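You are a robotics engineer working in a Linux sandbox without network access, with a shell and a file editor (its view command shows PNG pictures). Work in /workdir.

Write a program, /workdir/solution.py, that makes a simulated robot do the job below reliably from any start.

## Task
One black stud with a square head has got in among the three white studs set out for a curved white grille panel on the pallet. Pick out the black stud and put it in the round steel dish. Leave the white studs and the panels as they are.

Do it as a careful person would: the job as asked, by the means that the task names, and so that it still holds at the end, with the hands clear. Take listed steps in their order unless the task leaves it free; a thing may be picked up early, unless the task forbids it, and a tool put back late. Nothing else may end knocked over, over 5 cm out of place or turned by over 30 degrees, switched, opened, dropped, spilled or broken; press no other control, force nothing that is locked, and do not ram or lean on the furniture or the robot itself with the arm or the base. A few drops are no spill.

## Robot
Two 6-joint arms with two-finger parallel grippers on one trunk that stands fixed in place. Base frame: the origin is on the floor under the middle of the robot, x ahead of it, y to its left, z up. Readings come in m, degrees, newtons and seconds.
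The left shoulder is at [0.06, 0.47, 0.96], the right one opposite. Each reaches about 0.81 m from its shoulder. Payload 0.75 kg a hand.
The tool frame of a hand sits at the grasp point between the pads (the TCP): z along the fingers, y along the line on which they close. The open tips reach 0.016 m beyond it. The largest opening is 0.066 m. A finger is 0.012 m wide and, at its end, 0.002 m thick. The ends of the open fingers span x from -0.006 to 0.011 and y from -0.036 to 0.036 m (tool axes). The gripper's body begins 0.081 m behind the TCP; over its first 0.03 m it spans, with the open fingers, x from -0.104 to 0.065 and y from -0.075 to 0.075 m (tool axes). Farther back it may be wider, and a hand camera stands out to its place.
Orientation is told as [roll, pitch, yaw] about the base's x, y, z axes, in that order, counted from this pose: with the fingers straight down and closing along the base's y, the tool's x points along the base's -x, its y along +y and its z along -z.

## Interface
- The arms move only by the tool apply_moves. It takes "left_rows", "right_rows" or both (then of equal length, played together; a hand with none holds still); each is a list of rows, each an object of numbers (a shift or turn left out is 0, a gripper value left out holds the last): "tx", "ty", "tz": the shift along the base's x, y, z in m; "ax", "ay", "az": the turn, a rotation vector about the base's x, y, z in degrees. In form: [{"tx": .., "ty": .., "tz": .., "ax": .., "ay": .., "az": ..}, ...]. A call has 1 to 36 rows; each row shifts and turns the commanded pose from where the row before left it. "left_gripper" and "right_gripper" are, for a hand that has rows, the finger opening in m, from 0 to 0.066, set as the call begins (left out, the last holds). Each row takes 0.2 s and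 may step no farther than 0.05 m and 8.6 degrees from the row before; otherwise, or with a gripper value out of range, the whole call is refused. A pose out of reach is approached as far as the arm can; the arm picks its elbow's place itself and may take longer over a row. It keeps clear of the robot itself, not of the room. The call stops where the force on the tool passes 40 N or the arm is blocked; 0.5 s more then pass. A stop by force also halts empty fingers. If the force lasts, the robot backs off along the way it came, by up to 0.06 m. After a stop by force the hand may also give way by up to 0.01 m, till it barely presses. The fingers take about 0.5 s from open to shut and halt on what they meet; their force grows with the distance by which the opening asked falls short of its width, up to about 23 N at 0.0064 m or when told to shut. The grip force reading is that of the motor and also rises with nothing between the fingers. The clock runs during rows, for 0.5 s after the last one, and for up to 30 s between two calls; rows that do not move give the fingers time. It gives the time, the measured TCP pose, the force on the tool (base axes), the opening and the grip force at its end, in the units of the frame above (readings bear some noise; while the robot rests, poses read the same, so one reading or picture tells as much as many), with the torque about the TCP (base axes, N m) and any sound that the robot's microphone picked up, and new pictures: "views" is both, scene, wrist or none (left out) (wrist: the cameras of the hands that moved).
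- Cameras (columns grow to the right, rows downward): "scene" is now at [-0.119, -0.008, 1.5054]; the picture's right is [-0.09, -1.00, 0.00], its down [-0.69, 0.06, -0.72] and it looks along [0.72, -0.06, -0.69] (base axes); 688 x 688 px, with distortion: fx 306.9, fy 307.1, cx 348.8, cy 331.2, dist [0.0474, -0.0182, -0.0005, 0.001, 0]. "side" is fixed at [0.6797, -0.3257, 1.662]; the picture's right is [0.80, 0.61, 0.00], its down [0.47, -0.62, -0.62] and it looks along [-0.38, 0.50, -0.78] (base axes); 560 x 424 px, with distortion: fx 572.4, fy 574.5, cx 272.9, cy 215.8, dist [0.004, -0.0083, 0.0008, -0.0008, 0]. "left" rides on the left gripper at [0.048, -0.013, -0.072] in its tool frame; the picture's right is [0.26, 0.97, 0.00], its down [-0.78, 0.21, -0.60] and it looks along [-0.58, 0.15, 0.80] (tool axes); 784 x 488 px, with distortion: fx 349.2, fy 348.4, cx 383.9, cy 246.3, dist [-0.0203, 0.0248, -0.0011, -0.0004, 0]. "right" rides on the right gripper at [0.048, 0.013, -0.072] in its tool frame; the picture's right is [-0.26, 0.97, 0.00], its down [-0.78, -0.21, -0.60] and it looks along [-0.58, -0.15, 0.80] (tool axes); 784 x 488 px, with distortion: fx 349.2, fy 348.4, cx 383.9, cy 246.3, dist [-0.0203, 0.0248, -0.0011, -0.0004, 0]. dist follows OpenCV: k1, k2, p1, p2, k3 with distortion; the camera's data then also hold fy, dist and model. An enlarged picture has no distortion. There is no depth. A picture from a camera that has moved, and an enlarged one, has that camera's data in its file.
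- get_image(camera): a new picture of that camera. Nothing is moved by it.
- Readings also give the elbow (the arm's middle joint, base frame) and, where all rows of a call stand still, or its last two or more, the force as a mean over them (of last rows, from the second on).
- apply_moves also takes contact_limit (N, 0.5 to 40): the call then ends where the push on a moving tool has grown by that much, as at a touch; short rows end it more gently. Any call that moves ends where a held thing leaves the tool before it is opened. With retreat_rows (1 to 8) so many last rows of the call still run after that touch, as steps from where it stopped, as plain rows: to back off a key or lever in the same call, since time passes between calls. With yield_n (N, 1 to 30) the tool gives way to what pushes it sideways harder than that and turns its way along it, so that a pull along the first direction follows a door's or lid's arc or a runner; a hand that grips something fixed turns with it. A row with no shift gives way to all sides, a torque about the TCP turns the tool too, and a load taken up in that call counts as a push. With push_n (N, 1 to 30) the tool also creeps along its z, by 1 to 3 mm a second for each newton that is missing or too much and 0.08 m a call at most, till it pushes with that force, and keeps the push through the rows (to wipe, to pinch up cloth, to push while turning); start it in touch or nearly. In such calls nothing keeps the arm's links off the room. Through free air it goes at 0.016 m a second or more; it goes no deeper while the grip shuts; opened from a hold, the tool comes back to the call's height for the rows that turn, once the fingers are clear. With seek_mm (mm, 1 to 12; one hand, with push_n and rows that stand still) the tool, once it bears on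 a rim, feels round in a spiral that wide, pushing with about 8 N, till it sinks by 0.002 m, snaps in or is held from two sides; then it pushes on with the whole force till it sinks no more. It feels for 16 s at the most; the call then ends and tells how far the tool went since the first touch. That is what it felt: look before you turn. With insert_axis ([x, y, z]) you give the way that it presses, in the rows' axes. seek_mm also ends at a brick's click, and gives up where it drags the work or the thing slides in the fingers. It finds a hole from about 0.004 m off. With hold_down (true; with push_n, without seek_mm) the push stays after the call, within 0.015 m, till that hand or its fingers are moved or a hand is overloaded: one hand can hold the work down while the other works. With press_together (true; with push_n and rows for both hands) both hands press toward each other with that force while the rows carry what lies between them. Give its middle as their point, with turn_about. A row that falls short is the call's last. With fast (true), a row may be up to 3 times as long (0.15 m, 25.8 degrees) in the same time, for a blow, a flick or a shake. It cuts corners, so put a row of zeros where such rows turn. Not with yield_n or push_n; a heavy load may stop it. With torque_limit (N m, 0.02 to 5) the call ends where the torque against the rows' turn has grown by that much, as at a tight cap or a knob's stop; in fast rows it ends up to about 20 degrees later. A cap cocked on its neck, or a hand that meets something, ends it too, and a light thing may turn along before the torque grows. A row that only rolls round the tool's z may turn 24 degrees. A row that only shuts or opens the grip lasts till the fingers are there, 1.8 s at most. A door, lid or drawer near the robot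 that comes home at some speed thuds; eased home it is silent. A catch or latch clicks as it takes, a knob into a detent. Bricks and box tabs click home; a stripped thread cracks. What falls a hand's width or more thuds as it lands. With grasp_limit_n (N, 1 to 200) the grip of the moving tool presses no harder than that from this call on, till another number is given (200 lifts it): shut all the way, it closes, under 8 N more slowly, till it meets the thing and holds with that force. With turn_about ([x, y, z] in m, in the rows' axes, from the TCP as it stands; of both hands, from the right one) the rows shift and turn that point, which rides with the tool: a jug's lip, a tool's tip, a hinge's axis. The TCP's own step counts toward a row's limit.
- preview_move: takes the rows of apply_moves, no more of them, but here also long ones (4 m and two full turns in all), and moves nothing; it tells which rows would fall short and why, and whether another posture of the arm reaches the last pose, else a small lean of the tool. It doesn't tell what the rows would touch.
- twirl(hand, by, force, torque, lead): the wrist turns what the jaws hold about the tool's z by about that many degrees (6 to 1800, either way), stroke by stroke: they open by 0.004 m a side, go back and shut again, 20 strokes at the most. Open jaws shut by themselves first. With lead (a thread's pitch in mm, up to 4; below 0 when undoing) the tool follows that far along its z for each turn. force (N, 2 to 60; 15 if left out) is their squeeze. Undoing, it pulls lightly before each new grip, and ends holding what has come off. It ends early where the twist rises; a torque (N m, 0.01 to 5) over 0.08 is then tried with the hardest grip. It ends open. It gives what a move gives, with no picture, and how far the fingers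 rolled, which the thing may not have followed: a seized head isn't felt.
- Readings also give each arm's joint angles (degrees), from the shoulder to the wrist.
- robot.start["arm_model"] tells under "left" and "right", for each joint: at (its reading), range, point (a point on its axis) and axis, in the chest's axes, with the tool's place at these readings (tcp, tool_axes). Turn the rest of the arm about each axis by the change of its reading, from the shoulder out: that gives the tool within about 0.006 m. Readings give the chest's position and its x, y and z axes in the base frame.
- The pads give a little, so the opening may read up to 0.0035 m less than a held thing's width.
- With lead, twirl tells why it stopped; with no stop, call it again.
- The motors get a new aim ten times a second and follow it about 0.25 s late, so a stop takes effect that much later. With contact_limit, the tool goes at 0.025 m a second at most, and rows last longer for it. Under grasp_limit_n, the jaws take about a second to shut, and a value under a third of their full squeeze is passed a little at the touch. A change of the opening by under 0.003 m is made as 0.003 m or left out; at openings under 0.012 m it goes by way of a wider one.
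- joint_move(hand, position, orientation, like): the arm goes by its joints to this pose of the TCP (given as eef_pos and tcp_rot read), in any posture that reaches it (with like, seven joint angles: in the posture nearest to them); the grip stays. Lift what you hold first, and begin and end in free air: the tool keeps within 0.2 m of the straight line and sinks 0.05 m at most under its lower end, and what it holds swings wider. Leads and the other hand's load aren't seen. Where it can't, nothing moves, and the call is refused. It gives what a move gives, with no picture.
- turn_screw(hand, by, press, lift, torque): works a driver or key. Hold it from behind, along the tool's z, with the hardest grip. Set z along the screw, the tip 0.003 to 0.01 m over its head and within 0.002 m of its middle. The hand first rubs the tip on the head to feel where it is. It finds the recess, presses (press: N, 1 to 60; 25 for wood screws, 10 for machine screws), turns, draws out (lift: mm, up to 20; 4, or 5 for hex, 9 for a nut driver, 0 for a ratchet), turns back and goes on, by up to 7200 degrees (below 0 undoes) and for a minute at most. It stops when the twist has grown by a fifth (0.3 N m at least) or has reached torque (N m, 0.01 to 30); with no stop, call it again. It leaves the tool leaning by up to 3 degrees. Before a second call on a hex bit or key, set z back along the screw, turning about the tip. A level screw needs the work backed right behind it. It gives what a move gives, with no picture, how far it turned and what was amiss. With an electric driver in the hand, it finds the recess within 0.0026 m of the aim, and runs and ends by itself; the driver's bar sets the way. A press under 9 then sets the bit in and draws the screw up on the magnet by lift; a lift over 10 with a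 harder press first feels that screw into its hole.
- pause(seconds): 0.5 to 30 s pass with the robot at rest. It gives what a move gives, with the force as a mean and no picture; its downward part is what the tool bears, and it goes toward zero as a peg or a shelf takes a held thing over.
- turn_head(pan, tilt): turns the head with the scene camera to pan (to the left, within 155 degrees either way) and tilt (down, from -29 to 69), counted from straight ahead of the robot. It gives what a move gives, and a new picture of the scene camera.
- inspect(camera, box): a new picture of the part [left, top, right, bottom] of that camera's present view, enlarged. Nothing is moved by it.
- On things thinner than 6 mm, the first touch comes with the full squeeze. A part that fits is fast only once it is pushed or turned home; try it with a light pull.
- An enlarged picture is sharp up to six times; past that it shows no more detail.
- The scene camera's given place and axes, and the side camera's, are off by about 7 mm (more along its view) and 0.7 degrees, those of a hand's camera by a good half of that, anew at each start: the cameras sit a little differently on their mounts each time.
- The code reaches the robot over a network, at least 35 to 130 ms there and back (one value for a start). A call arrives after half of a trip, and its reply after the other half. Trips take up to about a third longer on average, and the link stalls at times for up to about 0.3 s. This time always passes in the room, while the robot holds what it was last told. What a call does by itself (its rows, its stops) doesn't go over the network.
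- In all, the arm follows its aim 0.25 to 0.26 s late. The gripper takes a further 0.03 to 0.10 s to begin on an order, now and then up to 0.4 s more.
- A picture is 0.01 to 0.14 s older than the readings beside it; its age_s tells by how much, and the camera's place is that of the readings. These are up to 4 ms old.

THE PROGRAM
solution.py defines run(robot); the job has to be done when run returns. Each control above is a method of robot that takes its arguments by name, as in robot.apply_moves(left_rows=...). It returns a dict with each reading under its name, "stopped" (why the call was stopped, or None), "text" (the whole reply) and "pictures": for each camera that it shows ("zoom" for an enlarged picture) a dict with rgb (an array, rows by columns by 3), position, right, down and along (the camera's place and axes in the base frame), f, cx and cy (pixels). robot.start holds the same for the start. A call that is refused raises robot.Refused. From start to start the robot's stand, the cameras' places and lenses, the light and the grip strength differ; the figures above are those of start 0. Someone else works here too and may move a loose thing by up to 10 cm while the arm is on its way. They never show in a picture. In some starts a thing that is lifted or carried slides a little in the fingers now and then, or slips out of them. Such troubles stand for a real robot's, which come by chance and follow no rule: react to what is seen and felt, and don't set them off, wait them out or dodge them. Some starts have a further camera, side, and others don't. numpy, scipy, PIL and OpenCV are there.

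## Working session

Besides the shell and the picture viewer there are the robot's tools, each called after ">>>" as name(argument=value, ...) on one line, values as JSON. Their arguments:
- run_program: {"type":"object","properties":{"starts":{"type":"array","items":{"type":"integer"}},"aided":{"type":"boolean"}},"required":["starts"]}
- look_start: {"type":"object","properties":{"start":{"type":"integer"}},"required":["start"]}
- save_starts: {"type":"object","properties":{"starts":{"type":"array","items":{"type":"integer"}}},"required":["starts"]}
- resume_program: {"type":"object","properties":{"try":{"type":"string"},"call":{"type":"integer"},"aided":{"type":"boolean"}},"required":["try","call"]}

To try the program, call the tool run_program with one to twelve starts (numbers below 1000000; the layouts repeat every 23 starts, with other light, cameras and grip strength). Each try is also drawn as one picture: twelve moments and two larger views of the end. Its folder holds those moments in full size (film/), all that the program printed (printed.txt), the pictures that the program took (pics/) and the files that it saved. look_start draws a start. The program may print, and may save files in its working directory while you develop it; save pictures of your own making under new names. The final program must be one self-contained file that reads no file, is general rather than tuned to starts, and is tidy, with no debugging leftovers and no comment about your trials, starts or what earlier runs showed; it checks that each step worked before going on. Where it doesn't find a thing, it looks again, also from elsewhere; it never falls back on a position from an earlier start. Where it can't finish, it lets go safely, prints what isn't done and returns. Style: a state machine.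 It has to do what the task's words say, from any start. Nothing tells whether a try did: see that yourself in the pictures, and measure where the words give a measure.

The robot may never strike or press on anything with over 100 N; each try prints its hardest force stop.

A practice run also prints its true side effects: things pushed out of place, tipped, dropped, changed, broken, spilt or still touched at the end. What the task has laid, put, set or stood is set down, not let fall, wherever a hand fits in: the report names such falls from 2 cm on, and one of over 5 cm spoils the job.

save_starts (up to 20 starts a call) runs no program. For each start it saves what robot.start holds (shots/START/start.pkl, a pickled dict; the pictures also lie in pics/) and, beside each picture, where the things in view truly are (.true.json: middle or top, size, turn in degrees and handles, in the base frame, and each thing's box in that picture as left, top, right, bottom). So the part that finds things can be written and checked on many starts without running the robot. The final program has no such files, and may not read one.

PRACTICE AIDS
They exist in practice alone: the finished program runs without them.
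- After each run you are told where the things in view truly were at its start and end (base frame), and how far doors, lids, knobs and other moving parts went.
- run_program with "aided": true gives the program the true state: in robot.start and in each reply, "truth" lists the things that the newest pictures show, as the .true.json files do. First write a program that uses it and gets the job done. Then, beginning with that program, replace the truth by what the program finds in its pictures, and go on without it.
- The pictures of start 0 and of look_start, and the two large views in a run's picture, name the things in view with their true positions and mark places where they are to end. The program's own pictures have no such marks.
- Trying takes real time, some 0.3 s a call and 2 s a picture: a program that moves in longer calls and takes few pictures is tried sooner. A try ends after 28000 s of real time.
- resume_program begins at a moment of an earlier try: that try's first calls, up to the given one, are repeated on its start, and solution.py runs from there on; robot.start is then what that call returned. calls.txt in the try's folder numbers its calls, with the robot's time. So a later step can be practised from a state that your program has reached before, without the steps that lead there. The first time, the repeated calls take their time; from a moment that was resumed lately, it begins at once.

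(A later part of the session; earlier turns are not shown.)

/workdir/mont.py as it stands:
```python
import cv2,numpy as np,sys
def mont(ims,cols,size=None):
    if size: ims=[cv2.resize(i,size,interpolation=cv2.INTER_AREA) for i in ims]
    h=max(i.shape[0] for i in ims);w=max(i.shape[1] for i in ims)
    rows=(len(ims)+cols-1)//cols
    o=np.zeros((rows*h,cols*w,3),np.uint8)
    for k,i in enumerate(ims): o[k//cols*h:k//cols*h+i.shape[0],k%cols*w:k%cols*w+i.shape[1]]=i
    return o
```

View /workdir/m1.png

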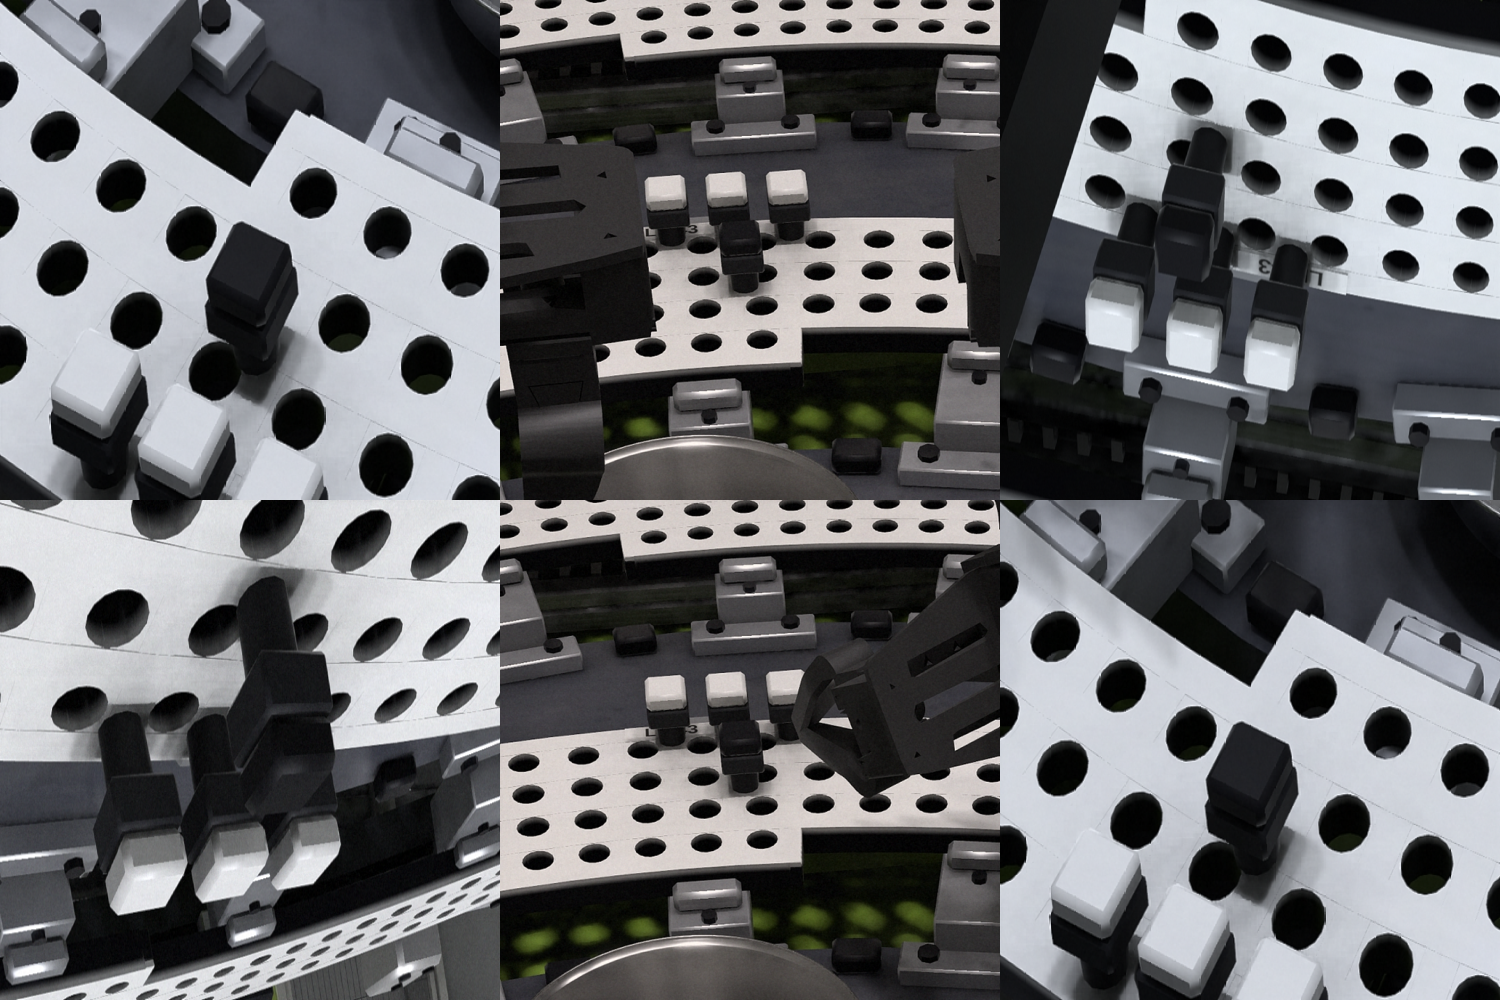

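View /workdir/runs/004_start2/film.png

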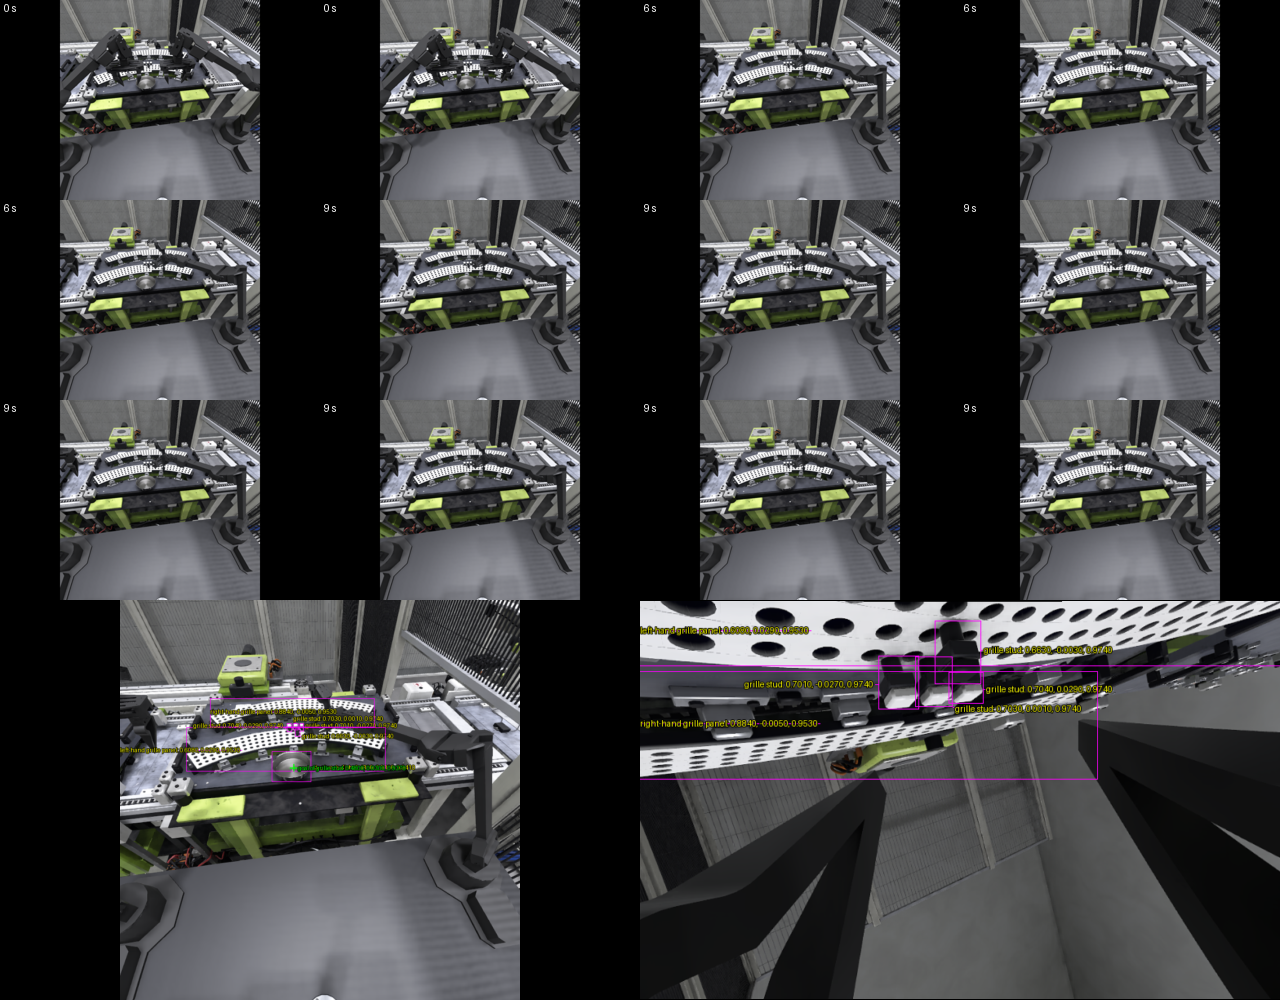

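```bash
cd /workdir; cat > common.py <<'E'
import numpy as np, pickle
from scipy.spatial.transform import Rotation as Rot
R0=np.diag([-1.,1,-1])
def rot_of(r,h): return Rot.from_euler('xyz',r[h+'_tcp_rot'],degrees=True).as_matrix()@R0
def aim(az,el,roll=0):
    az,el=np.radians([az,el])
    z=np.array([np.cos(az)*np.cos(el),np.sin(az)*np.cos(el),-np.sin(el)])
    y=np.array([-np.sin(az),np.cos(az),0]);return np.c_[np.cross(y,z),y,z]@Rot.from_euler('z',roll,degrees=True).as_matrix()
def proj(p,X):
    d=np.array(X)-p['position'];z=d@p['along']
    return p['cx']+p['f']*(d@p['right'])/z,p['cy']+p['f']*(d@p['down'])/z
def rows(p0,Ra,p1,Rb,n=None):
    rv=np.degrees(Rot.from_matrix(Rb@Ra.T).as_rotvec());d=np.array(p1)-p0
    n=n or int(max(np.linalg.norm(d)/0.03,np.linalg.norm(rv)/6))+1
    return [dict(zip(['tx','ty','tz','ax','ay','az'],map(float,np.r_[d,rv]/n)))]*n
def box(p,u,v,w,h=None):
    H,W=p['rgb'].shape[:2];h=h or w;u=np.clip(u,w,W-w);v=np.clip(v,h,H-h)
    return [int(u-w),int(v-h),int(u+w),int(v+h)]
class Arm:
    def __init__(s,robot,h):
        s.r=robot;s.h=h;s.p=np.array(robot.start[h+'_eef_pos']);s.R=rot_of(robot.start,h)
    def go(s,p,R=None,n=None,grip=None,still=0,**k):
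        R=s.R if R is None else R
        if grip is not None:k[s.h+'_gripper']=grip
        r=s.r.apply_moves(**{s.h+'_rows':rows(s.p,s.R,p,R,n)+[{}]*still},**k);s.p=np.array(p,float);s.R=R
        e=np.degrees(Rot.from_matrix(rot_of(r,s.h)@R.T).as_rotvec())
        print(s.h,'t',r['t'],'cmd',s.p.round(4),'err mm',((r[s.h+'_eef_pos']-s.p)*1e3).round(1),'deg',e.round(1),'F',r[s.h+'_contact_force'],'gap',r[s.h+'_finger_gap'],r[s.h+'_finger_force'],r['stopped'])
        return r
E
cat common.py > solution.py; cat >> solution.py <<'E'
def run(robot):
    L=Arm(robot,'left');Rr=Arm(robot,'right')
    L.go([.3,.4,1.2],R0)
    robot.turn_head(pan=0,tilt=30)
    def snap(P,cams=('scene','side')):
        for cam in cams:
            p=robot.get_image(camera=cam)['pictures'][cam]
            u,v=proj(p,P);d=(np.array(P)-p['position'])@p['along']
            r=robot.inspect(camera=cam,box=box(p,u,v,min(200,.16*p['f']/d)))
    for R in (aim(90,35),aim(90,35,90),aim(90,35,-90),aim(0,90)):
        P=np.array([.35,0.05,1.15]);Rr.go(P,R,grip=.04)
        snap(P-R[:,2]*.07)
E
```

```text
(no output)
```

>>> run_program(starts=[6], aided=true)

```text
start 6: the program ran to its end; ended at 23 s after 22 calls; force stops 0; side effects: none; picture: runs/005_start6/film.png
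truly, at the start (base frame, m): grille stud middle [0.613, -0.003, 0.974], turned -90.0 degrees; steel parts dish middle [0.43, 0.03, 0.941], turned -90.0 degrees; left-hand grille panel middle [0.558, 0.029, 0.953], turned -90.0 degrees; grille stud middle [0.654, 0.029, 0.974], turned -90.0 degrees; grille stud middle [0.651, -0.027, 0.974], turned -90.0 degrees; grille stud middle [0.653, 0.001, 0.974], turned -90.0 degrees
truly, at the end (base frame, m): grille stud middle [0.613, -0.003, 0.974], turned -90.0 degrees; steel parts dish middle [0.43, 0.03, 0.941], turned -90.0 degrees; left-hand grille panel middle [0.558, 0.029, 0.953], turned -90.0 degrees; grille stud middle [0.654, 0.029, 0.974], turned -90.0 degrees; grille stud middle [0.653, 0.001, 0.974], turned -90.0 degrees; grille stud middle [0.651, -0.027, 0.974], turned -90.0 degrees
left t 2.6 cmd [0.3 0.4 1.2] err mm [ 4.1 -1.6  0.2] deg [-0.3  0.8  0. ] F [3.4, -2.3, -2.5] gap 0.066 0.0 None
right t 7.9 cmd [0.35 0.05 1.15] err mm [-4.5 -2.6 -2. ] deg [-0.9  1.2  0.7] F [-13.5, -15.7, -9.5] gap 0.04 0.2 None
right t 11.9 cmd [0.35 0.05 1.15] err mm [ 1.7  0.8 -5.3] deg [-0.3  0.2 -0.3] F [8.7, 7.7, 6.7] gap 0.04 0.1 None
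right t 18.7 cmd [0.35 0.05 1.15] err mm [-1.3 -1.6 -0.3] deg [-2.   1.5  0.1] F [-8.9, -11.8, -6.6] gap 0.04 0.0 None
right t 23.1 cmd [0.35 0.05 1.15] err mm [-1.4 -2.  -0.2] deg [  0.9 -36.5  73.1] F [-3.1, -8.5, -2.4] gap 0.04 0.0 None
```

```bash
cd /workdir; cat > show.py <<'E'
import sys,glob
from mont import *
pat=sys.argv[1];cols=int(sys.argv[2]);w=int(sys.argv[3]);g=float(sys.argv[4]) if len(sys.argv)>4 else 1
fs=sorted(sum([glob.glob(p) for p in pat.split(',')],[]))
ims=[]
for f in fs:
    i=cv2.imread(f);i=cv2.resize(i,(w,int(w*i.shape[0]/i.shape[1])),interpolation=cv2.INTER_AREA);i=(255*(i/255)**g).astype(np.uint8)
    cv2.putText(i,f.split('/')[1][:14]+' '+f.split('/')[-1][:-4],(3,14),0,.45,(0,255,255));ims.append(i)
cv2.imwrite('m1.png',mont(ims,cols))
E
python3 show.py 'runs/005_start6/pics/*zoom.png' 4 480 0.55
```

```text
(no output)
```

View /workdir/m1.png

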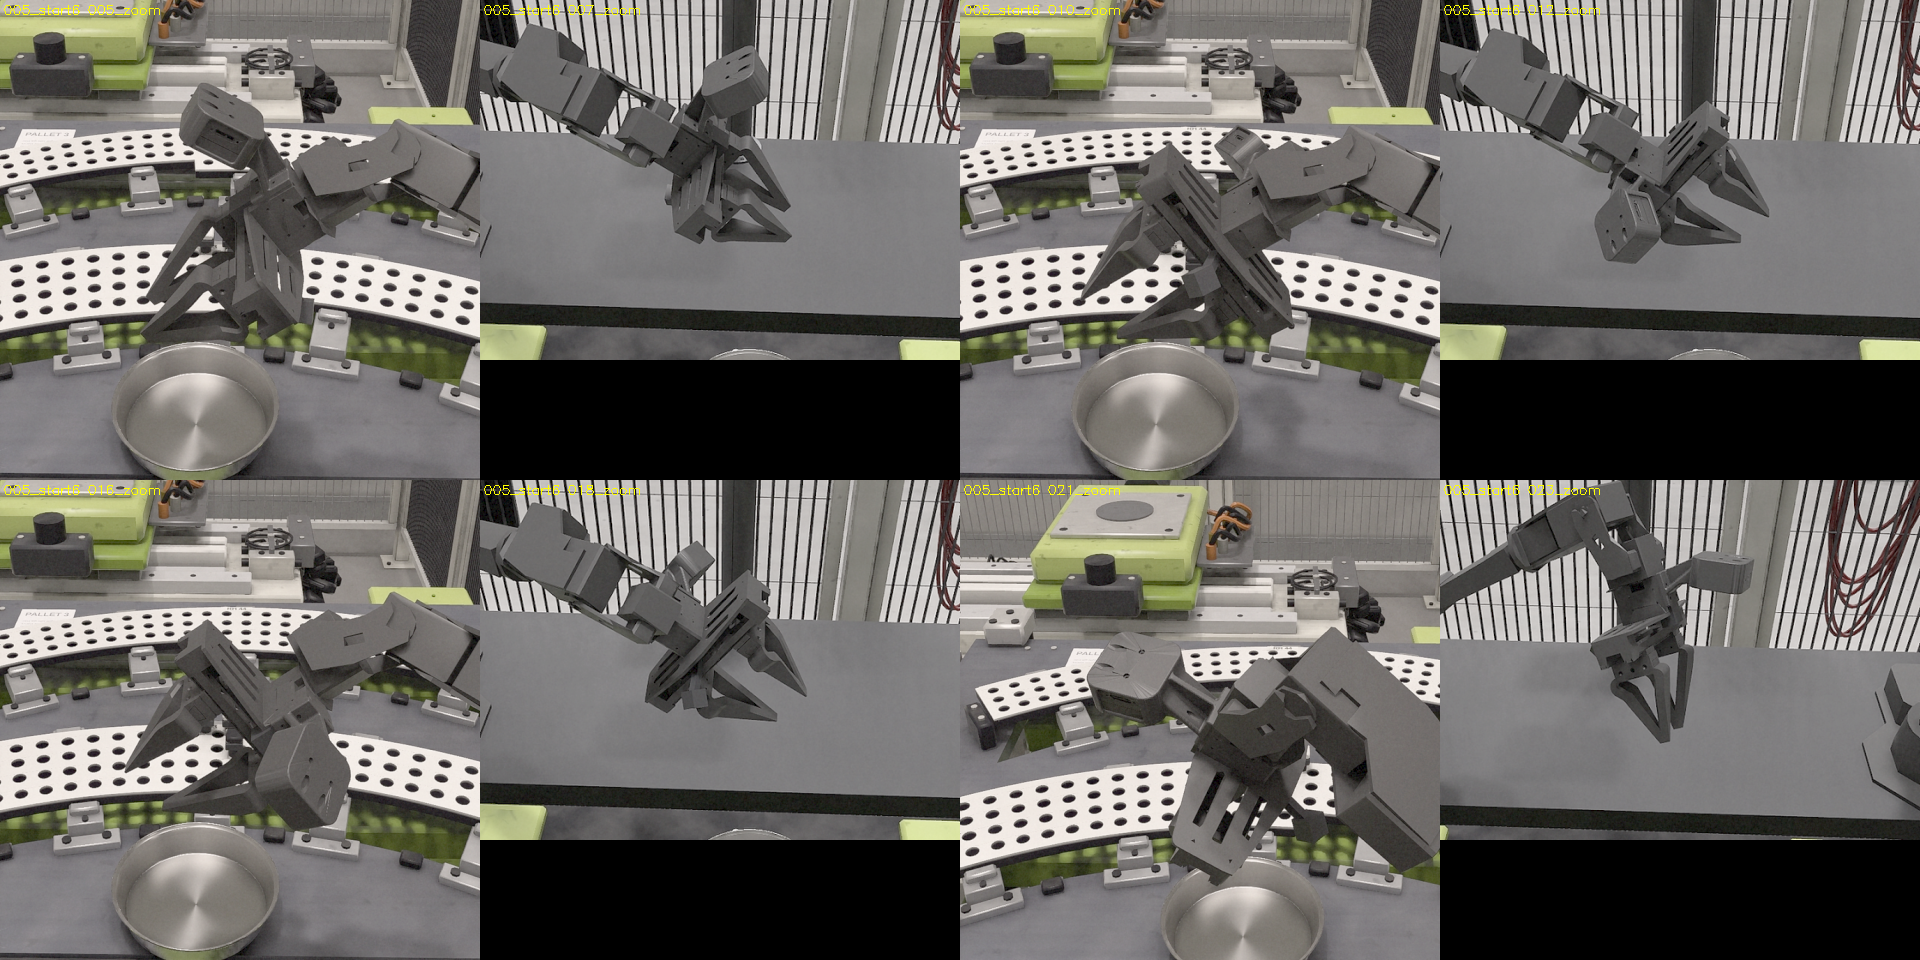

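```bash
cd /workdir; cat common.py > solution.py; cat >> solution.py <<'E'
def elmax(r,z):
    for el in range(85,10,-1):
        e=np.radians(el)
        if np.hypot(r-.2*np.cos(e),z-.96+.2*np.sin(e))<.598: return el
def run(robot):
    s=robot.start;log=[]
    S=np.array([t for t in s['truth'] if 'stud' in t['name']][0]['centre'])
    A={h:Arm(robot,h) for h in ('left','right')}
    A['left'].go([.3,.4,1.2],R0);A['right'].go([.3,-.4,1.2],R0)
    r=robot.turn_head(pan=0,tilt=37);p=r['pictures']['scene'];log.append(('scene',r))
    u,v=proj(p,S)
    log.append(('z2',robot.inspect(camera='scene',box=box(p,u,v,170))))
    log.append(('z6',robot.inspect(camera='scene',box=box(p,u,v,57))))
    for h,sy in (('right',-.47),('left',.47)):
        a=A[h];d=S[:2]-[.06,sy];az=np.degrees(np.arctan2(d[1],d[0]));el=elmax(np.hypot(*d)-.004,.982);print(az,el)
        R=aim(az,el);G=S+[0,0,.012]
        for back,up in ((.14,.02),(.10,.01),(.07,.008),(.05,.008),(.07,.008)):
            r=a.go(G-R[:,2]*back+[0,0,up],R,grip=.044,still=3,views='wrist');log.append((h,r))
            print([t['centre'] for t in r['truth'] if 'panel' not in t['name']])
            p=r['pictures'][h];u,v=proj(p,S)
            log.append((h+'z',robot.inspect(camera=h,box=box(p,u,v,160,100))))
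        a.go(G-R[:,2]*.1+[0,0,.1],R)
        a.go([.3,sy*.85,1.2],R0)
    pickle.dump(log,open('log.pkl','wb'))
E
```

```text
(no output)
```

>>> run_program(starts=[2,3,4,5], aided=true)

```text
start 2: the program ran to its end; ended at 39 s after 29 calls; force stops 0; side effects: none; picture: runs/006_start2/film.png
truly, at the start (base frame, m): grille stud middle [0.663, -0.003, 0.974], turned -90.0 degrees; steel parts dish middle [0.48, 0.03, 0.941], turned -90.0 degrees; left-hand grille panel middle [0.608, 0.029, 0.953], turned -90.0 degrees
truly, at the end (base frame, m): grille stud middle [0.663, -0.003, 0.974], turned -90.0 degrees; steel parts dish middle [0.48, 0.03, 0.941], turned -90.0 degrees
4, 0.029, 0.974]]
right t 14.5 cmd [ 0.6146 -0.0405  1.0279] err mm [-1.7 -3.5 -6.3] deg [-0.2  0.8  0.8] F [-21.2, -17.6, -3.9] gap 0.0439 0.1 None
[[0.663, -0.003, 0.974], [0.48, 0.03, 0.941], [0.701, -0.027, 0.974], [0.703, 0.001, 0.974], [0.704, 0.029, 0.974]]
right t 16.1 cmd [ 0.6284 -0.0298  1.0182] err mm [-1.9 -3.4 -7. ] deg [-0.2  0.8  0.8] F [-23.2, -17.9, -3.3] gap 0.0439 0.0 None
[[0.663, -0.003, 0.974], [0.48, 0.03, 0.941], [0.701, -0.027, 0.974], [0.703, 0.001, 0.974], [0.704, 0.029, 0.974]]
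right t 17.6 cmd [ 0.6146 -0.0405  1.0279] err mm [  0.9  -1.2 -31.2] deg [-1.4  2.5  0.7] F [24.2, 17.7, 0.5] gap 0.0439 0.1 None
[[0.663, -0.003, 0.974], [0.48, 0.03, 0.941], [0.701, -0.027, 0.974], [0.703, 0.001, 0.974], [0.704, 0.029, 0.974]]
right t 19.1 cmd [ 0.5939 -0.0566  1.1345] err mm [  3.3   2.  -33.7] deg [-1.6  2.6  0.7] F [-0.5, -1.4, -8.5] gap 0.0439 0.1 None
right t 22.9 cmd [ 0.3    -0.3995  1.2   ] err mm [5.2 2.6 0.6] deg [ 0.6  0.2 -0.2] F [12.3, 4.3, 11.2] gap 0.0439 0.0 None
-38.11103725515121 28
left t 27.1 cmd [0.5657 0.0733 1.0717] err mm [-3.6  4.5 -5.3] deg [ 0.2  1.4 -0.7] F [-16.0, 11.9, -2.5] gap 0.0439 0.1 None
[[0.663, -0.003, 0.974], [0.48, 0.03, 0.941], [0.704, 0.029, 0.974], [0.703, 0.001, 0.974], [0.701, -0.027, 0.974]]
left t 28.8 cmd [0.5935 0.0515 1.0429] err mm [-3.4  4.6 -6.2] deg [ 0.2  1.4 -0.7] F [-17.7, 13.1, -2.8] gap 0.0439 0.2 None
[[0.663, -0.003, 0.974], [0.48, 0.03, 0.941], [0.704, 0.029, 0.974], [0.703, 0.001, 0.974], [0.701, -0.027, 0.974]]
left t 30.5 cmd [0.6144 0.0351 1.0269] err mm [-3.6  4.7 -6.8] deg [-0.1  1.1 -0.8] F [-21.6, 15.9, -4.2] gap 0.0439 0.0 None
[[0.663, -0.003, 0.974], [0.48, 0.03, 0.941], [0.704, 0.029, 0.974], [0.703, 0.001, 0.974], [0.701, -0.027, 0.974]]
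left t 32.0 cmd [0.6283 0.0242 1.0175] err mm [-3.8  4.9 -7.6] deg [ 0.   1.1 -0.8] F [-22.5, 18.2, -3.7] gap 0.0439 0.0 None
[[0.663, -0.003, 0.974], [0.48, 0.03, 0.941], [0.704, 0.029, 0.974], [0.703, 0.001, 0.974], [0.701, -0.027, 0.974]]
left t 33.6 cmd [0.6144 0.0351 1.0269] err mm [ -0.1   2.1 -30.2] deg [ 1.2  2.6 -0.7] F [20.0, -15.4, -0.7] gap 0.0439 0.0 None
[[0.663, -0.003, 0.974], [0.48, 0.03, 0.941], [0.704, 0.029, 0.974], [0.703, 0.001, 0.974], [0.701, -0.027, 0.974]]
left t 35.1 cmd [0.5935 0.0515 1.1329] err mm [  2.8  -1.3 -34.4] deg [ 1.4  3.  -0.9] F [-0.9, 1.2, -9.0] gap 0.0439 0.0 None
left t 38.9 cmd [0.3    0.3995 1.2   ] err mm [6.  2.  3.3] deg [-0.8  0.3  0.1] F [10.6, -4.5, 10.4] gap 0.0439 0.0 None

start 3: the program ran to its end; ended at 39 s after 29 calls; force stops 0; side effects: none; picture: runs/006_start3/film.png
truly, at the start (base frame, m): grille stud middle [0.613, -0.003, 0.974], turned -90.0 degrees; steel parts dish middle [0.43, 0.03, 0.941], turned -90.0 degrees; left-hand grille panel middle [0.558, 0.029, 0.953], turned -90.0 degrees; grille stud middle [0.651, -0.027, 0.974], turned -90.0 degrees; grille stud middle [0.653, 0.001, 0.974], turned -90.0 degrees; grille stud middle [0.654, 0.029, 0.974], turned -90.0 degrees
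truly, at the end (base frame, m): grille stud middle [0.613, -0.003, 0.974], turned -90.0 degrees; steel parts dish middle [0.43, 0.03, 0.941], turned -90.0 degrees
.001, 0.974], [0.654, 0.029, 0.974]]
right t 14.3 cmd [ 0.5739 -0.036   1.0417] err mm [-2.4 -6.2 -3.2] deg [0.  1.3 0.5] F [-18.4, -16.3, -5.2] gap 0.044 0.1 None
[[0.613, -0.003, 0.974], [0.43, 0.03, 0.941], [0.651, -0.027, 0.974], [0.653, 0.001, 0.974], [0.654, 0.029, 0.974]]
right t 15.8 cmd [ 0.5851 -0.0266  1.0281] err mm [-1.6 -4.1 -4.2] deg [0.3 1.  0.6] F [-21.8, -19.2, -7.5] gap 0.044 0.1 None
[[0.613, -0.003, 0.974], [0.43, 0.03, 0.941], [0.651, -0.027, 0.974], [0.653, 0.001, 0.974], [0.654, 0.029, 0.974]]
right t 17.4 cmd [ 0.5739 -0.036   1.0417] err mm [  1.2  -1.8 -26.8] deg [-1.   2.6  0.5] F [23.9, 20.3, 5.2] gap 0.044 0.1 None
[[0.613, -0.003, 0.974], [0.43, 0.03, 0.941], [0.651, -0.027, 0.974], [0.653, 0.001, 0.974], [0.654, 0.029, 0.974]]
right t 18.9 cmd [ 0.5571 -0.0502  1.1542] err mm [ 0.6 -2.1 -4.9] deg [0.1 1.1 0.8] F [-18.3, -14.6, -10.9] gap 0.044 0.0 None
right t 22.6 cmd [ 0.3    -0.3995  1.2   ] err mm [ 4.9 -0.4  3.9] deg [0.9 0.1 0.3] F [10.6, 2.9, 9.6] gap 0.044 0.0 None
-40.541513707301014 42
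left t 26.8 cmd [0.5339 0.0646 1.0997] err mm [-2.   3.9 -4.6] deg [ 0.2  1.4 -0.6] F [-16.6, 15.0, -6.9] gap 0.044 0.0 None
[[0.613, -0.003, 0.974], [0.43, 0.03, 0.941], [0.654, 0.029, 0.974], [0.653, 0.001, 0.974], [0.651, -0.027, 0.974]]
left t 28.5 cmd [0.5565 0.0453 1.0629] err mm [-3.   4.7 -4.9] deg [ 0.3  1.5 -0.7] F [-18.9, 15.7, -6.6] gap 0.044 0.0 None
[[0.613, -0.003, 0.974], [0.43, 0.03, 0.941], [0.654, 0.029, 0.974], [0.653, 0.001, 0.974], [0.651, -0.027, 0.974]]
left t 30.2 cmd [0.5735 0.0308 1.0408] err mm [-2.8  4.8 -6.2] deg [ 0.3  1.5 -0.7] F [-21.2, 17.6, -5.8] gap 0.044 0.2 None
[[0.613, -0.003, 0.974], [0.43, 0.03, 0.941], [0.654, 0.029, 0.974], [0.653, 0.001, 0.974], [0.651, -0.027, 0.974]]
left t 31.8 cmd [0.5848 0.0212 1.0275] err mm [-2.3  4.1 -5.5] deg [ 0.   1.2 -0.7] F [-23.4, 20.5, -7.3] gap 0.044 0.1 None
[[0.613, -0.003, 0.974], [0.43, 0.03, 0.941], [0.654, 0.029, 0.974], [0.653, 0.001, 0.974], [0.651, -0.027, 0.974]]
left t 33.3 cmd [0.5735 0.0308 1.0408] err mm [  1.9   1.1 -30.3] deg [ 1.3  2.4 -0.6] F [27.2, -20.8, 5.1] gap 0.044 0.1 None
[[0.613, -0.003, 0.974], [0.43, 0.03, 0.941], [0.654, 0.029, 0.974], [0.653, 0.001, 0.974], [0.651, -0.027, 0.974]]
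left t 34.9 cmd [0.5565 0.0453 1.1529] err mm [ 1.2  0.4 -8.7] deg [ 0.2  1.1 -0.6] F [-19.3, 18.0, -14.2] gap 0.044 0.0 None
left t 38.5 cmd [0.3    0.3995 1.2   ] err mm [ 5.7 -2.2  0.4] deg [-0.8  0.2 -0.2] F [13.2, -4.7, 12.3] gap 0.044 0.1 None

start 4: the program ran to its end; ended at 36 s after 29 calls; force stops 0; side effects: none; picture: runs/006_start4/film.png
truly, at the start (base frame, m): grille stud middle [0.663, 0.047, 0.974], turned -90.0 degrees; steel parts dish middle [0.48, 0.08, 0.941], turned -90.0 degrees; left-hand grille panel middle [0.608, 0.079, 0.953], turned -90.0 degrees
truly, at the end (base frame, m): grille stud middle [0.663, 0.047, 0.974], turned -90.0 degrees; steel parts dish middle [0.48, 0.08, 0.941], turned -90.0 degrees
0.703, 0.051, 0.974], [0.704, 0.079, 0.974]]
right t 13.0 cmd [0.6108 0.0023 1.0074] err mm [-38.1 -56.5  21. ] deg [-4.1 11.1 -4.1] F [-11.3, -15.3, 0.6] gap 0.044 0.0 None
[[0.663, 0.047, 0.974], [0.48, 0.08, 0.941], [0.701, 0.023, 0.974], [0.703, 0.051, 0.974], [0.704, 0.079, 0.974]]
right t 14.4 cmd [0.6257 0.0151 1.0035] err mm [-38.  -55.5  20.6] deg [-4.3 11.1 -3.7] F [-13.4, -17.1, -0.2] gap 0.044 0.0 None
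[[0.663, 0.047, 0.974], [0.48, 0.08, 0.941], [0.701, 0.023, 0.974], [0.703, 0.051, 0.974], [0.704, 0.079, 0.974]]
right t 15.9 cmd [0.6108 0.0023 1.0074] err mm [-34.6 -52.8  -2.3] deg [-5.6 12.8 -3.9] F [13.2, 16.4, -3.0] gap 0.044 0.1 None
[[0.663, 0.047, 0.974], [0.48, 0.08, 0.941], [0.701, 0.023, 0.974], [0.703, 0.051, 0.974], [0.704, 0.079, 0.974]]
right t 17.3 cmd [ 0.5885 -0.0169  1.1051] err mm [-33.4 -48.7  -5.9] deg [-5.7 12.9 -3.5] F [1.2, -0.1, -9.8] gap 0.044 0.0 None
right t 21.1 cmd [ 0.3    -0.3995  1.2   ] err mm [ -8.8 -22.   14.1] deg [-0.9  5.6 -1.9] F [2.2, 2.2, -6.0] gap 0.044 0.1 None
-35.0493733120484 39
left t 25.0 cmd [0.5739 0.1095 1.0941] err mm [-1.6  3.6 -4.6] deg [-0.2  0.9 -0.3] F [-11.4, 8.1, -1.9] gap 0.044 0.0 None
[[0.663, 0.047, 0.974], [0.48, 0.08, 0.941], [0.704, 0.079, 0.974], [0.703, 0.051, 0.974], [0.701, 0.023, 0.974]]
left t 26.7 cmd [0.5994 0.0916 1.0589] err mm [-2.3  3.5 -7.3] deg [-0.2  1.1 -0.3] F [-17.8, 11.0, -3.2] gap 0.044 0.0 None
[[0.663, 0.047, 0.974], [0.48, 0.08, 0.941], [0.704, 0.079, 0.974], [0.703, 0.051, 0.974], [0.701, 0.023, 0.974]]
left t 28.3 cmd [0.6185 0.0782 1.0381] err mm [-2.   2.9 -6. ] deg [-0.4  0.8 -0.3] F [-20.3, 13.8, -5.4] gap 0.044 0.1 None
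[[0.663, 0.047, 0.974], [0.48, 0.08, 0.941], [0.704, 0.079, 0.974], [0.703, 0.051, 0.974], [0.701, 0.023, 0.974]]
left t 29.8 cmd [0.6312 0.0693 1.0255] err mm [-1.6  2.7 -7. ] deg [-0.3  0.8 -0.3] F [-22.0, 14.5, -6.2] gap 0.044 0.1 None
[[0.663, 0.047, 0.974], [0.48, 0.08, 0.941], [0.704, 0.079, 0.974], [0.703, 0.051, 0.974], [0.701, 0.023, 0.974]]
left t 31.2 cmd [0.6185 0.0782 1.0381] err mm [  1.4   0.6 -30.5] deg [ 0.8  2.5 -0.3] F [24.2, -16.7, 3.4] gap 0.044 0.0 None
[[0.663, 0.047, 0.974], [0.48, 0.08, 0.941], [0.704, 0.079, 0.974], [0.703, 0.051, 0.974], [0.701, 0.023, 0.974]]
left t 32.8 cmd [0.5994 0.0916 1.1489] err mm [  3.7  -0.9 -22.3] deg [ 0.4  1.6 -0.4] F [-9.8, 7.0, -10.5] gap 0.044 0.0 None
left t 36.4 cmd [0.3    0.3995 1.2   ] err mm [ 4.8 -3.4  0. ] deg [-0.4  0.1 -0.1] F [11.1, -3.5, 9.8] gap 0.044 0.1 None

start 5: the program ran to its end; ended at 40 s after 29 calls; force stops 0; side effects: none; picture: runs/006_start5/film.png
truly, at the start (base frame, m): grille stud middle [0.663, -0.003, 0.974], turned -90.0 degrees; steel parts dish middle [0.48, 0.03, 0.941], turned -90.0 degrees; left-hand grille panel middle [0.608, 0.029, 0.953], turned -90.0 degrees
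truly, at the end (base frame, m): grille stud middle [0.663, -0.003, 0.974], turned -90.0 degrees; steel parts dish middle [0.48, 0.03, 0.941], turned -90.0 degrees
 0.974], [0.704, 0.029, 0.974]]
right t 14.8 cmd [ 0.6146 -0.0405  1.0279] err mm [-3.5 -1.4 -4.5] deg [-0.1  0.9  0.9] F [-20.6, -16.8, -4.2] gap 0.044 0.1 None
[[0.663, -0.003, 0.974], [0.48, 0.03, 0.941], [0.701, -0.027, 0.974], [0.703, 0.001, 0.974], [0.704, 0.029, 0.974]]
right t 16.4 cmd [ 0.6284 -0.0298  1.0182] err mm [-4.2 -1.7 -5. ] deg [-0.2  1.   0.9] F [-22.4, -16.8, -4.9] gap 0.044 0.0 None
[[0.663, -0.003, 0.974], [0.48, 0.03, 0.941], [0.701, -0.027, 0.974], [0.703, 0.001, 0.974], [0.704, 0.029, 0.974]]
right t 17.9 cmd [ 0.6146 -0.0405  1.0279] err mm [ -0.5   1.1 -30.5] deg [-1.4  2.6  0.9] F [24.1, 17.6, 0.5] gap 0.044 0.1 None
[[0.663, -0.003, 0.974], [0.48, 0.03, 0.941], [0.701, -0.027, 0.974], [0.703, 0.001, 0.974], [0.704, 0.029, 0.974]]
right t 19.4 cmd [ 0.5939 -0.0566  1.1345] err mm [  1.5   3.2 -34.5] deg [-1.6  2.8  1. ] F [-0.6, -1.2, -8.6] gap 0.044 0.0 None
right t 23.2 cmd [ 0.3    -0.3995  1.2   ] err mm [3.9 4.5 1.5] deg [ 0.6  0.4 -0.1] F [12.2, 4.5, 11.7] gap 0.044 0.0 None
-38.11103725515121 28
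left t 27.5 cmd [0.5657 0.0733 1.0717] err mm [-4.5  3.9 -4.6] deg [ 0.3  1.1 -0.7] F [-13.6, 9.9, -1.6] gap 0.044 0.0 None
[[0.663, -0.003, 0.974], [0.48, 0.03, 0.941], [0.704, 0.029, 0.974], [0.703, 0.001, 0.974], [0.701, -0.027, 0.974]]
left t 29.2 cmd [0.5935 0.0515 1.0429] err mm [-4.3  3.3 -3.5] deg [ 0.3  1.1 -0.9] F [-16.2, 11.1, -1.3] gap 0.044 0.1 None
[[0.663, -0.003, 0.974], [0.48, 0.03, 0.941], [0.704, 0.029, 0.974], [0.703, 0.001, 0.974], [0.701, -0.027, 0.974]]
left t 31.0 cmd [0.6144 0.0351 1.0269] err mm [-4.4  2.8 -3.6] deg [-0.   0.9 -0.9] F [-17.3, 12.2, -2.7] gap 0.044 0.0 None
[[0.663, -0.003, 0.974], [0.48, 0.03, 0.941], [0.704, 0.029, 0.974], [0.703, 0.001, 0.974], [0.701, -0.027, 0.974]]
left t 32.5 cmd [0.6283 0.0242 1.0175] err mm [-3.9  2.4 -4.3] deg [-0.1  0.8 -1. ] F [-20.9, 16.6, -3.2] gap 0.044 0.1 None
[[0.663, -0.003, 0.974], [0.48, 0.03, 0.941], [0.704, 0.029, 0.974], [0.703, 0.001, 0.974], [0.701, -0.027, 0.974]]
left t 34.1 cmd [0.6144 0.0351 1.0269] err mm [ -0.5  -0.  -31.8] deg [ 1.3  2.8 -0.9] F [23.1, -18.2, 0.4] gap 0.044 0.1 None
[[0.663, -0.003, 0.974], [0.48, 0.03, 0.941], [0.704, 0.029, 0.974], [0.703, 0.001, 0.974], [0.701, -0.027, 0.974]]
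left t 35.6 cmd [0.5935 0.0515 1.1329] err mm [  4.1  -4.5 -34.1] deg [ 1.4  2.7 -1. ] F [1.6, -0.9, -8.1] gap 0.044 0.1 None
left t 39.5 cmd [0.3    0.3995 1.2   ] err mm [6.1 0.5 2.8] deg [-0.9  0.4 -0.2] F [11.9, -4.5, 10.2] gap 0.044 0.0 None
```

```bash
cd /workdir; ls runs/006_start2 runs/006_start2/pics | tr '\n' ' '; python3 show.py 'runs/006_start[23]/pics/01[1-5]_right.png,runs/006_start[23]/pics/01[1-5]_zoom.png' 3 620 0.7
cat > kin.py <<'E'
from common import *
class Kin:
    def __init__(s,start,h):
        m=start['arm_model'][h];k=[0,1,3,4,5,6]
        s.at=np.radians(np.array(m['at'])[k]);s.pt=np.array(m['point'])[k]+[0,0,.96];ax=np.array(m['axis'])[k];s.ax=ax/np.linalg.norm(ax,axis=1)[:,None]
        s.tcp=np.array(m['tcp'])+[0,0,.96];s.R=Rot.from_matrix(np.array(m['tool_axes']).T).as_matrix();s.k=k
    def fk(s,q,jac=False):
        R=np.eye(3);t=np.zeros(3);A=[];P=[]
        for i in range(6):
            a=R@s.ax[i];p=R@s.pt[i]+t;A.append(a);P.append(p)
            Q=Rot.from_rotvec(a*(q[i]-s.at[i])).as_matrix();R=Q@R;t=Q@(t-p)+p
        p=R@s.tcp+t
        if jac:return p,R@s.R,np.array([np.r_[np.cross(a,p-o),a] for a,o in zip(A,P)]).T
        return p,R@s.R
    def ik(s,p,R,q):
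        q=np.array(q)
        for _ in range(50):
            a,B,J=s.fk(q,True);e=np.r_[p-a,Rot.from_matrix(R@B.T).as_rotvec()]
            if np.linalg.norm(e)<1e-7:break
            d=np.linalg.solve(J.T@J+1e-6*np.eye(6),J.T@e);q=q+d*min(1,.3/np.abs(d).max())
        return q
E
cat > a1.py <<'E'
from kin import *
import re,sys
np.set_printoptions(suppress=True,linewidth=200)
def elmax(r,z):
    for el in range(85,10,-1):
        e=np.radians(el)
        if np.hypot(r-.2*np.cos(e),z-.96+.2*np.sin(e))<.598: return el
for st in (2,3,5):
    s=pickle.load(open(f'shots/{st}/start.pkl','rb'));log=pickle.load(open(f'runs/006_start{st}/log.pkl','rb'))
    S=np.array(log[0][1]['truth'][0]['centre'])
    for h,sy in (('right',-.47),('left',.47)):
        K=Kin(s,h);d=S[:2]-[.06,sy];az=np.degrees(np.arctan2(d[1],d[0]));el=elmax(np.hypot(*d)-.004,.982);R=aim(az,el);G=S+[0,0,.012]
        for (back,up),r in zip(((.14,.02),(.10,.01),(.07,.008),(.05,.008),(.07,.008)),[r for n,r in log if n==h]):
            q=np.radians(np.array(r[h+'_joint angles'])[K.k]);p,Rm=K.fk(q)
            qc=K.ik(G-R[:,2]*back+[0,0,up],R,q)
            print(st,h,np.degrees(q).round(1),'cmd-q',np.degrees(qc-q).round(2),'fk err',((p-r[h+'_eef_pos'])*1e3).round(1))
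E
python3 a1.py
```

```text
runs/006_start2: calls.txt film film.png log.pkl pics printed.txt solution.py  runs/006_start2/pics: 000_left.json 000_left.png 000_right.json 000_right.png 000_scene.json 000_scene.png 000_side.json 000_side.png 004_scene.json 004_scene.png 005_zoom.json 005_zoom.png 006_zoom.json 006_zoom.png 007_right.json 007_right.png 008_zoom.json 008_zoom.png 009_right.json 009_right.png 011_zoom.json 011_zoom.png 012_right.json 012_right.png 013_zoom.json 013_zoom.png 014_right.json 014_right.png 015_zoom.json 015_zoom.png 016_right.json 016_right.png 017_zoom.json 017_zoom.png 021_left.json 021_left.png 023_zoom.json 023_zoom.png 024_left.json 024_left.png 025_zoom.json 025_zoom.png 026_left.json 026_left.png 027_zoom.json 027_zoom.png 028_left.json 028_left.png 029_zoom.json 029_zoom.png 031_left.json 031_left.png 032_zoom.json 032_zoom.png 2 right [37.1 22.  77.4  4.  20.8 -4.2] cmd-q [ 0.65  0.3  -1.23 -4.   -0.22  4.15] fk err [-0.6  0.3 -0.7]
2 right [37.1 30.3 69.7  4.  20.2 -4.2] cmd-q [ 0.65  0.37 -1.5  -4.   -0.03  4.15] fk err [-0.3  0.  -0.4]
2 right [37.3 36.9 61.4  3.4 21.5 -3.5] cmd-q [ 0.45  0.42 -1.52 -3.4   0.34  3.45] fk err [-0.4  0.4  0.2]
2 right [37.3 41.7 54.9  3.3 23.2 -3.4] cmd-q [ 0.45  0.49 -1.9  -3.3   0.66  3.35] fk err [-0.2  0.3 -0.4]
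2 right [37.3 39.4 60.6  3.3 21.8 -3.3] cmd-q [ 0.45 -2.08 -0.72 -3.3   0.04  3.25] fk err [0.  0.3 0.2]
2 left [37.5 22.  78.1  4.4 19.3 -4.2] cmd-q [ 0.61  0.63 -1.46 -4.39 -0.53  4.14] fk err [ 0.2  0.4 -1. ]
2 left [37.6 30.4 70.   4.5 18.9 -4.3] cmd-q [ 0.51  0.68 -1.62 -4.49 -0.32  4.24] fk err [-0.4 -0.4  0.2]
2 left [37.6 37.  62.1  4.5 19.9 -4.3] cmd-q [ 0.51  0.8  -2.29 -4.49  0.53  4.24] fk err [-0.2 -0.6 -0.4]
2 left [37.6 41.7 55.6  4.1 21.8 -4. ] cmd-q [ 0.51  1.03 -2.87 -4.09  0.78  3.94] fk err [-0.3 -0.3 -0.6]
2 left [37.6 39.5 61.   4.2 20.4 -4. ] cmd-q [ 0.51 -1.7  -1.19 -4.19  0.03  3.94] fk err [-0.3 -0.3 -0.1]
3 right [39.4 23.3 61.6  1.9 49.1 -1.5] cmd-q [ 0.79  0.78 -1.05 -1.9  -0.67  1.47] fk err [ 0.1 -0.6  0. ]
3 right [39.5 30.  58.3  2.  45.8 -1.6] cmd-q [ 0.69  0.86 -1.72 -2.   -0.18  1.56] fk err [-0.1  0.2  0.2]
3 right [39.5 35.6 52.8  2.  45.6 -1.6] cmd-q [ 0.69  1.06 -1.93 -2.   -0.08  1.56] fk err [-0.2  0.   0.6]
3 right [39.6 40.2 47.7  2.  45.8 -1.6] cmd-q [ 0.59  0.79 -1.93 -2.    0.5   1.56] fk err [-0.1  0.1  0. ]
3 right [39.6 38.4 51.8  2.  45.6 -1.6] cmd-q [ 0.59 -1.74 -0.93 -2.   -0.08  1.56] fk err [-0.2  0.1 -0.8]
3 left [40.  23.6 62.3  1.8 47.3 -1.5] cmd-q [ 0.55  0.36 -0.75 -1.79 -0.76  1.44] fk err [-0.3 -0.2  0.7]
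3 left [40.  30.3 58.5  1.9 44.5 -1.6] cmd-q [ 0.55  0.61 -1.31 -1.89 -0.56  1.54] fk err [ 0.  -0.1  0.3]
3 left [40.  36.2 52.9  1.9 44.3 -1.6] cmd-q [ 0.55  0.64 -1.69 -1.89 -0.3   1.54] fk err [-0.1  0.  -0.2]
3 left [40.  40.5 47.8  1.9 44.7 -1.6] cmd-q [ 0.55  0.76 -1.92 -1.89  0.21  1.54] fk err [0.1 0.2 0.2]
3 left [40.  38.9 52.1  1.7 43.8 -1.7] cmd-q [ 0.55 -2.06 -0.89 -1.69  0.2   1.64] fk err [ 0.2  0.2 -0.4]
5 right [37.4 21.9 77.3  3.6 21.  -3.7] cmd-q [ 0.34  0.39 -1.11 -3.58 -0.43  3.62] fk err [ 0.2 -0.4  0.1]
5 right [37.5 30.2 69.5  3.6 20.6 -3.6] cmd-q [ 0.25  0.45 -1.27 -3.58 -0.43  3.52] fk err [-0.6  0.4  0.2]
5 right [37.5 36.8 61.1  3.3 21.9 -3.4] cmd-q [ 0.25  0.5  -1.19 -3.29 -0.07  3.33] fk err [-0.1  0.3  0.8]
5 right [37.5 41.5 54.8  3.2 23.7 -3.2] cmd-q [ 0.25  0.67 -1.77 -3.19  0.14  3.13] fk err [-0.1  0.2 -0.6]
5 right [37.5 39.4 60.4  3.3 22.2 -3.3] cmd-q [ 0.25 -2.1  -0.49 -3.29 -0.37  3.23] fk err [-0.3 -0.  -0.1]
5 left [37.7 21.8 78.1  3.4 19.2 -3.4] cmd-q [ 0.41  0.81 -1.39 -3.39 -0.46  3.35] fk err [0.4 0.2 0.9]
5 left [37.8 30.2 69.9  3.9 18.9 -3.9] cmd-q [ 0.31  0.86 -1.45 -3.89 -0.35  3.85] fk err [-0.4 -0.5  0.8]
5 left [37.8 36.8 61.9  4.1 20.  -4. ] cmd-q [ 0.31  0.97 -2.01 -4.09  0.39  3.95] fk err [-0.4 -0.4  0.3]
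5 left [37.8 41.8 54.8  3.8 22.  -3.7] cmd-q [ 0.31  0.9  -1.98 -3.79  0.53  3.65] fk err [-0.2 -0.5  1. ]
5 left [37.7 39.8 60.6  4.  20.6 -3.8] cmd-q [ 0.41 -2.03 -0.71 -3.99 -0.21  3.75] fk err [0.3 0.4 0.6]
```

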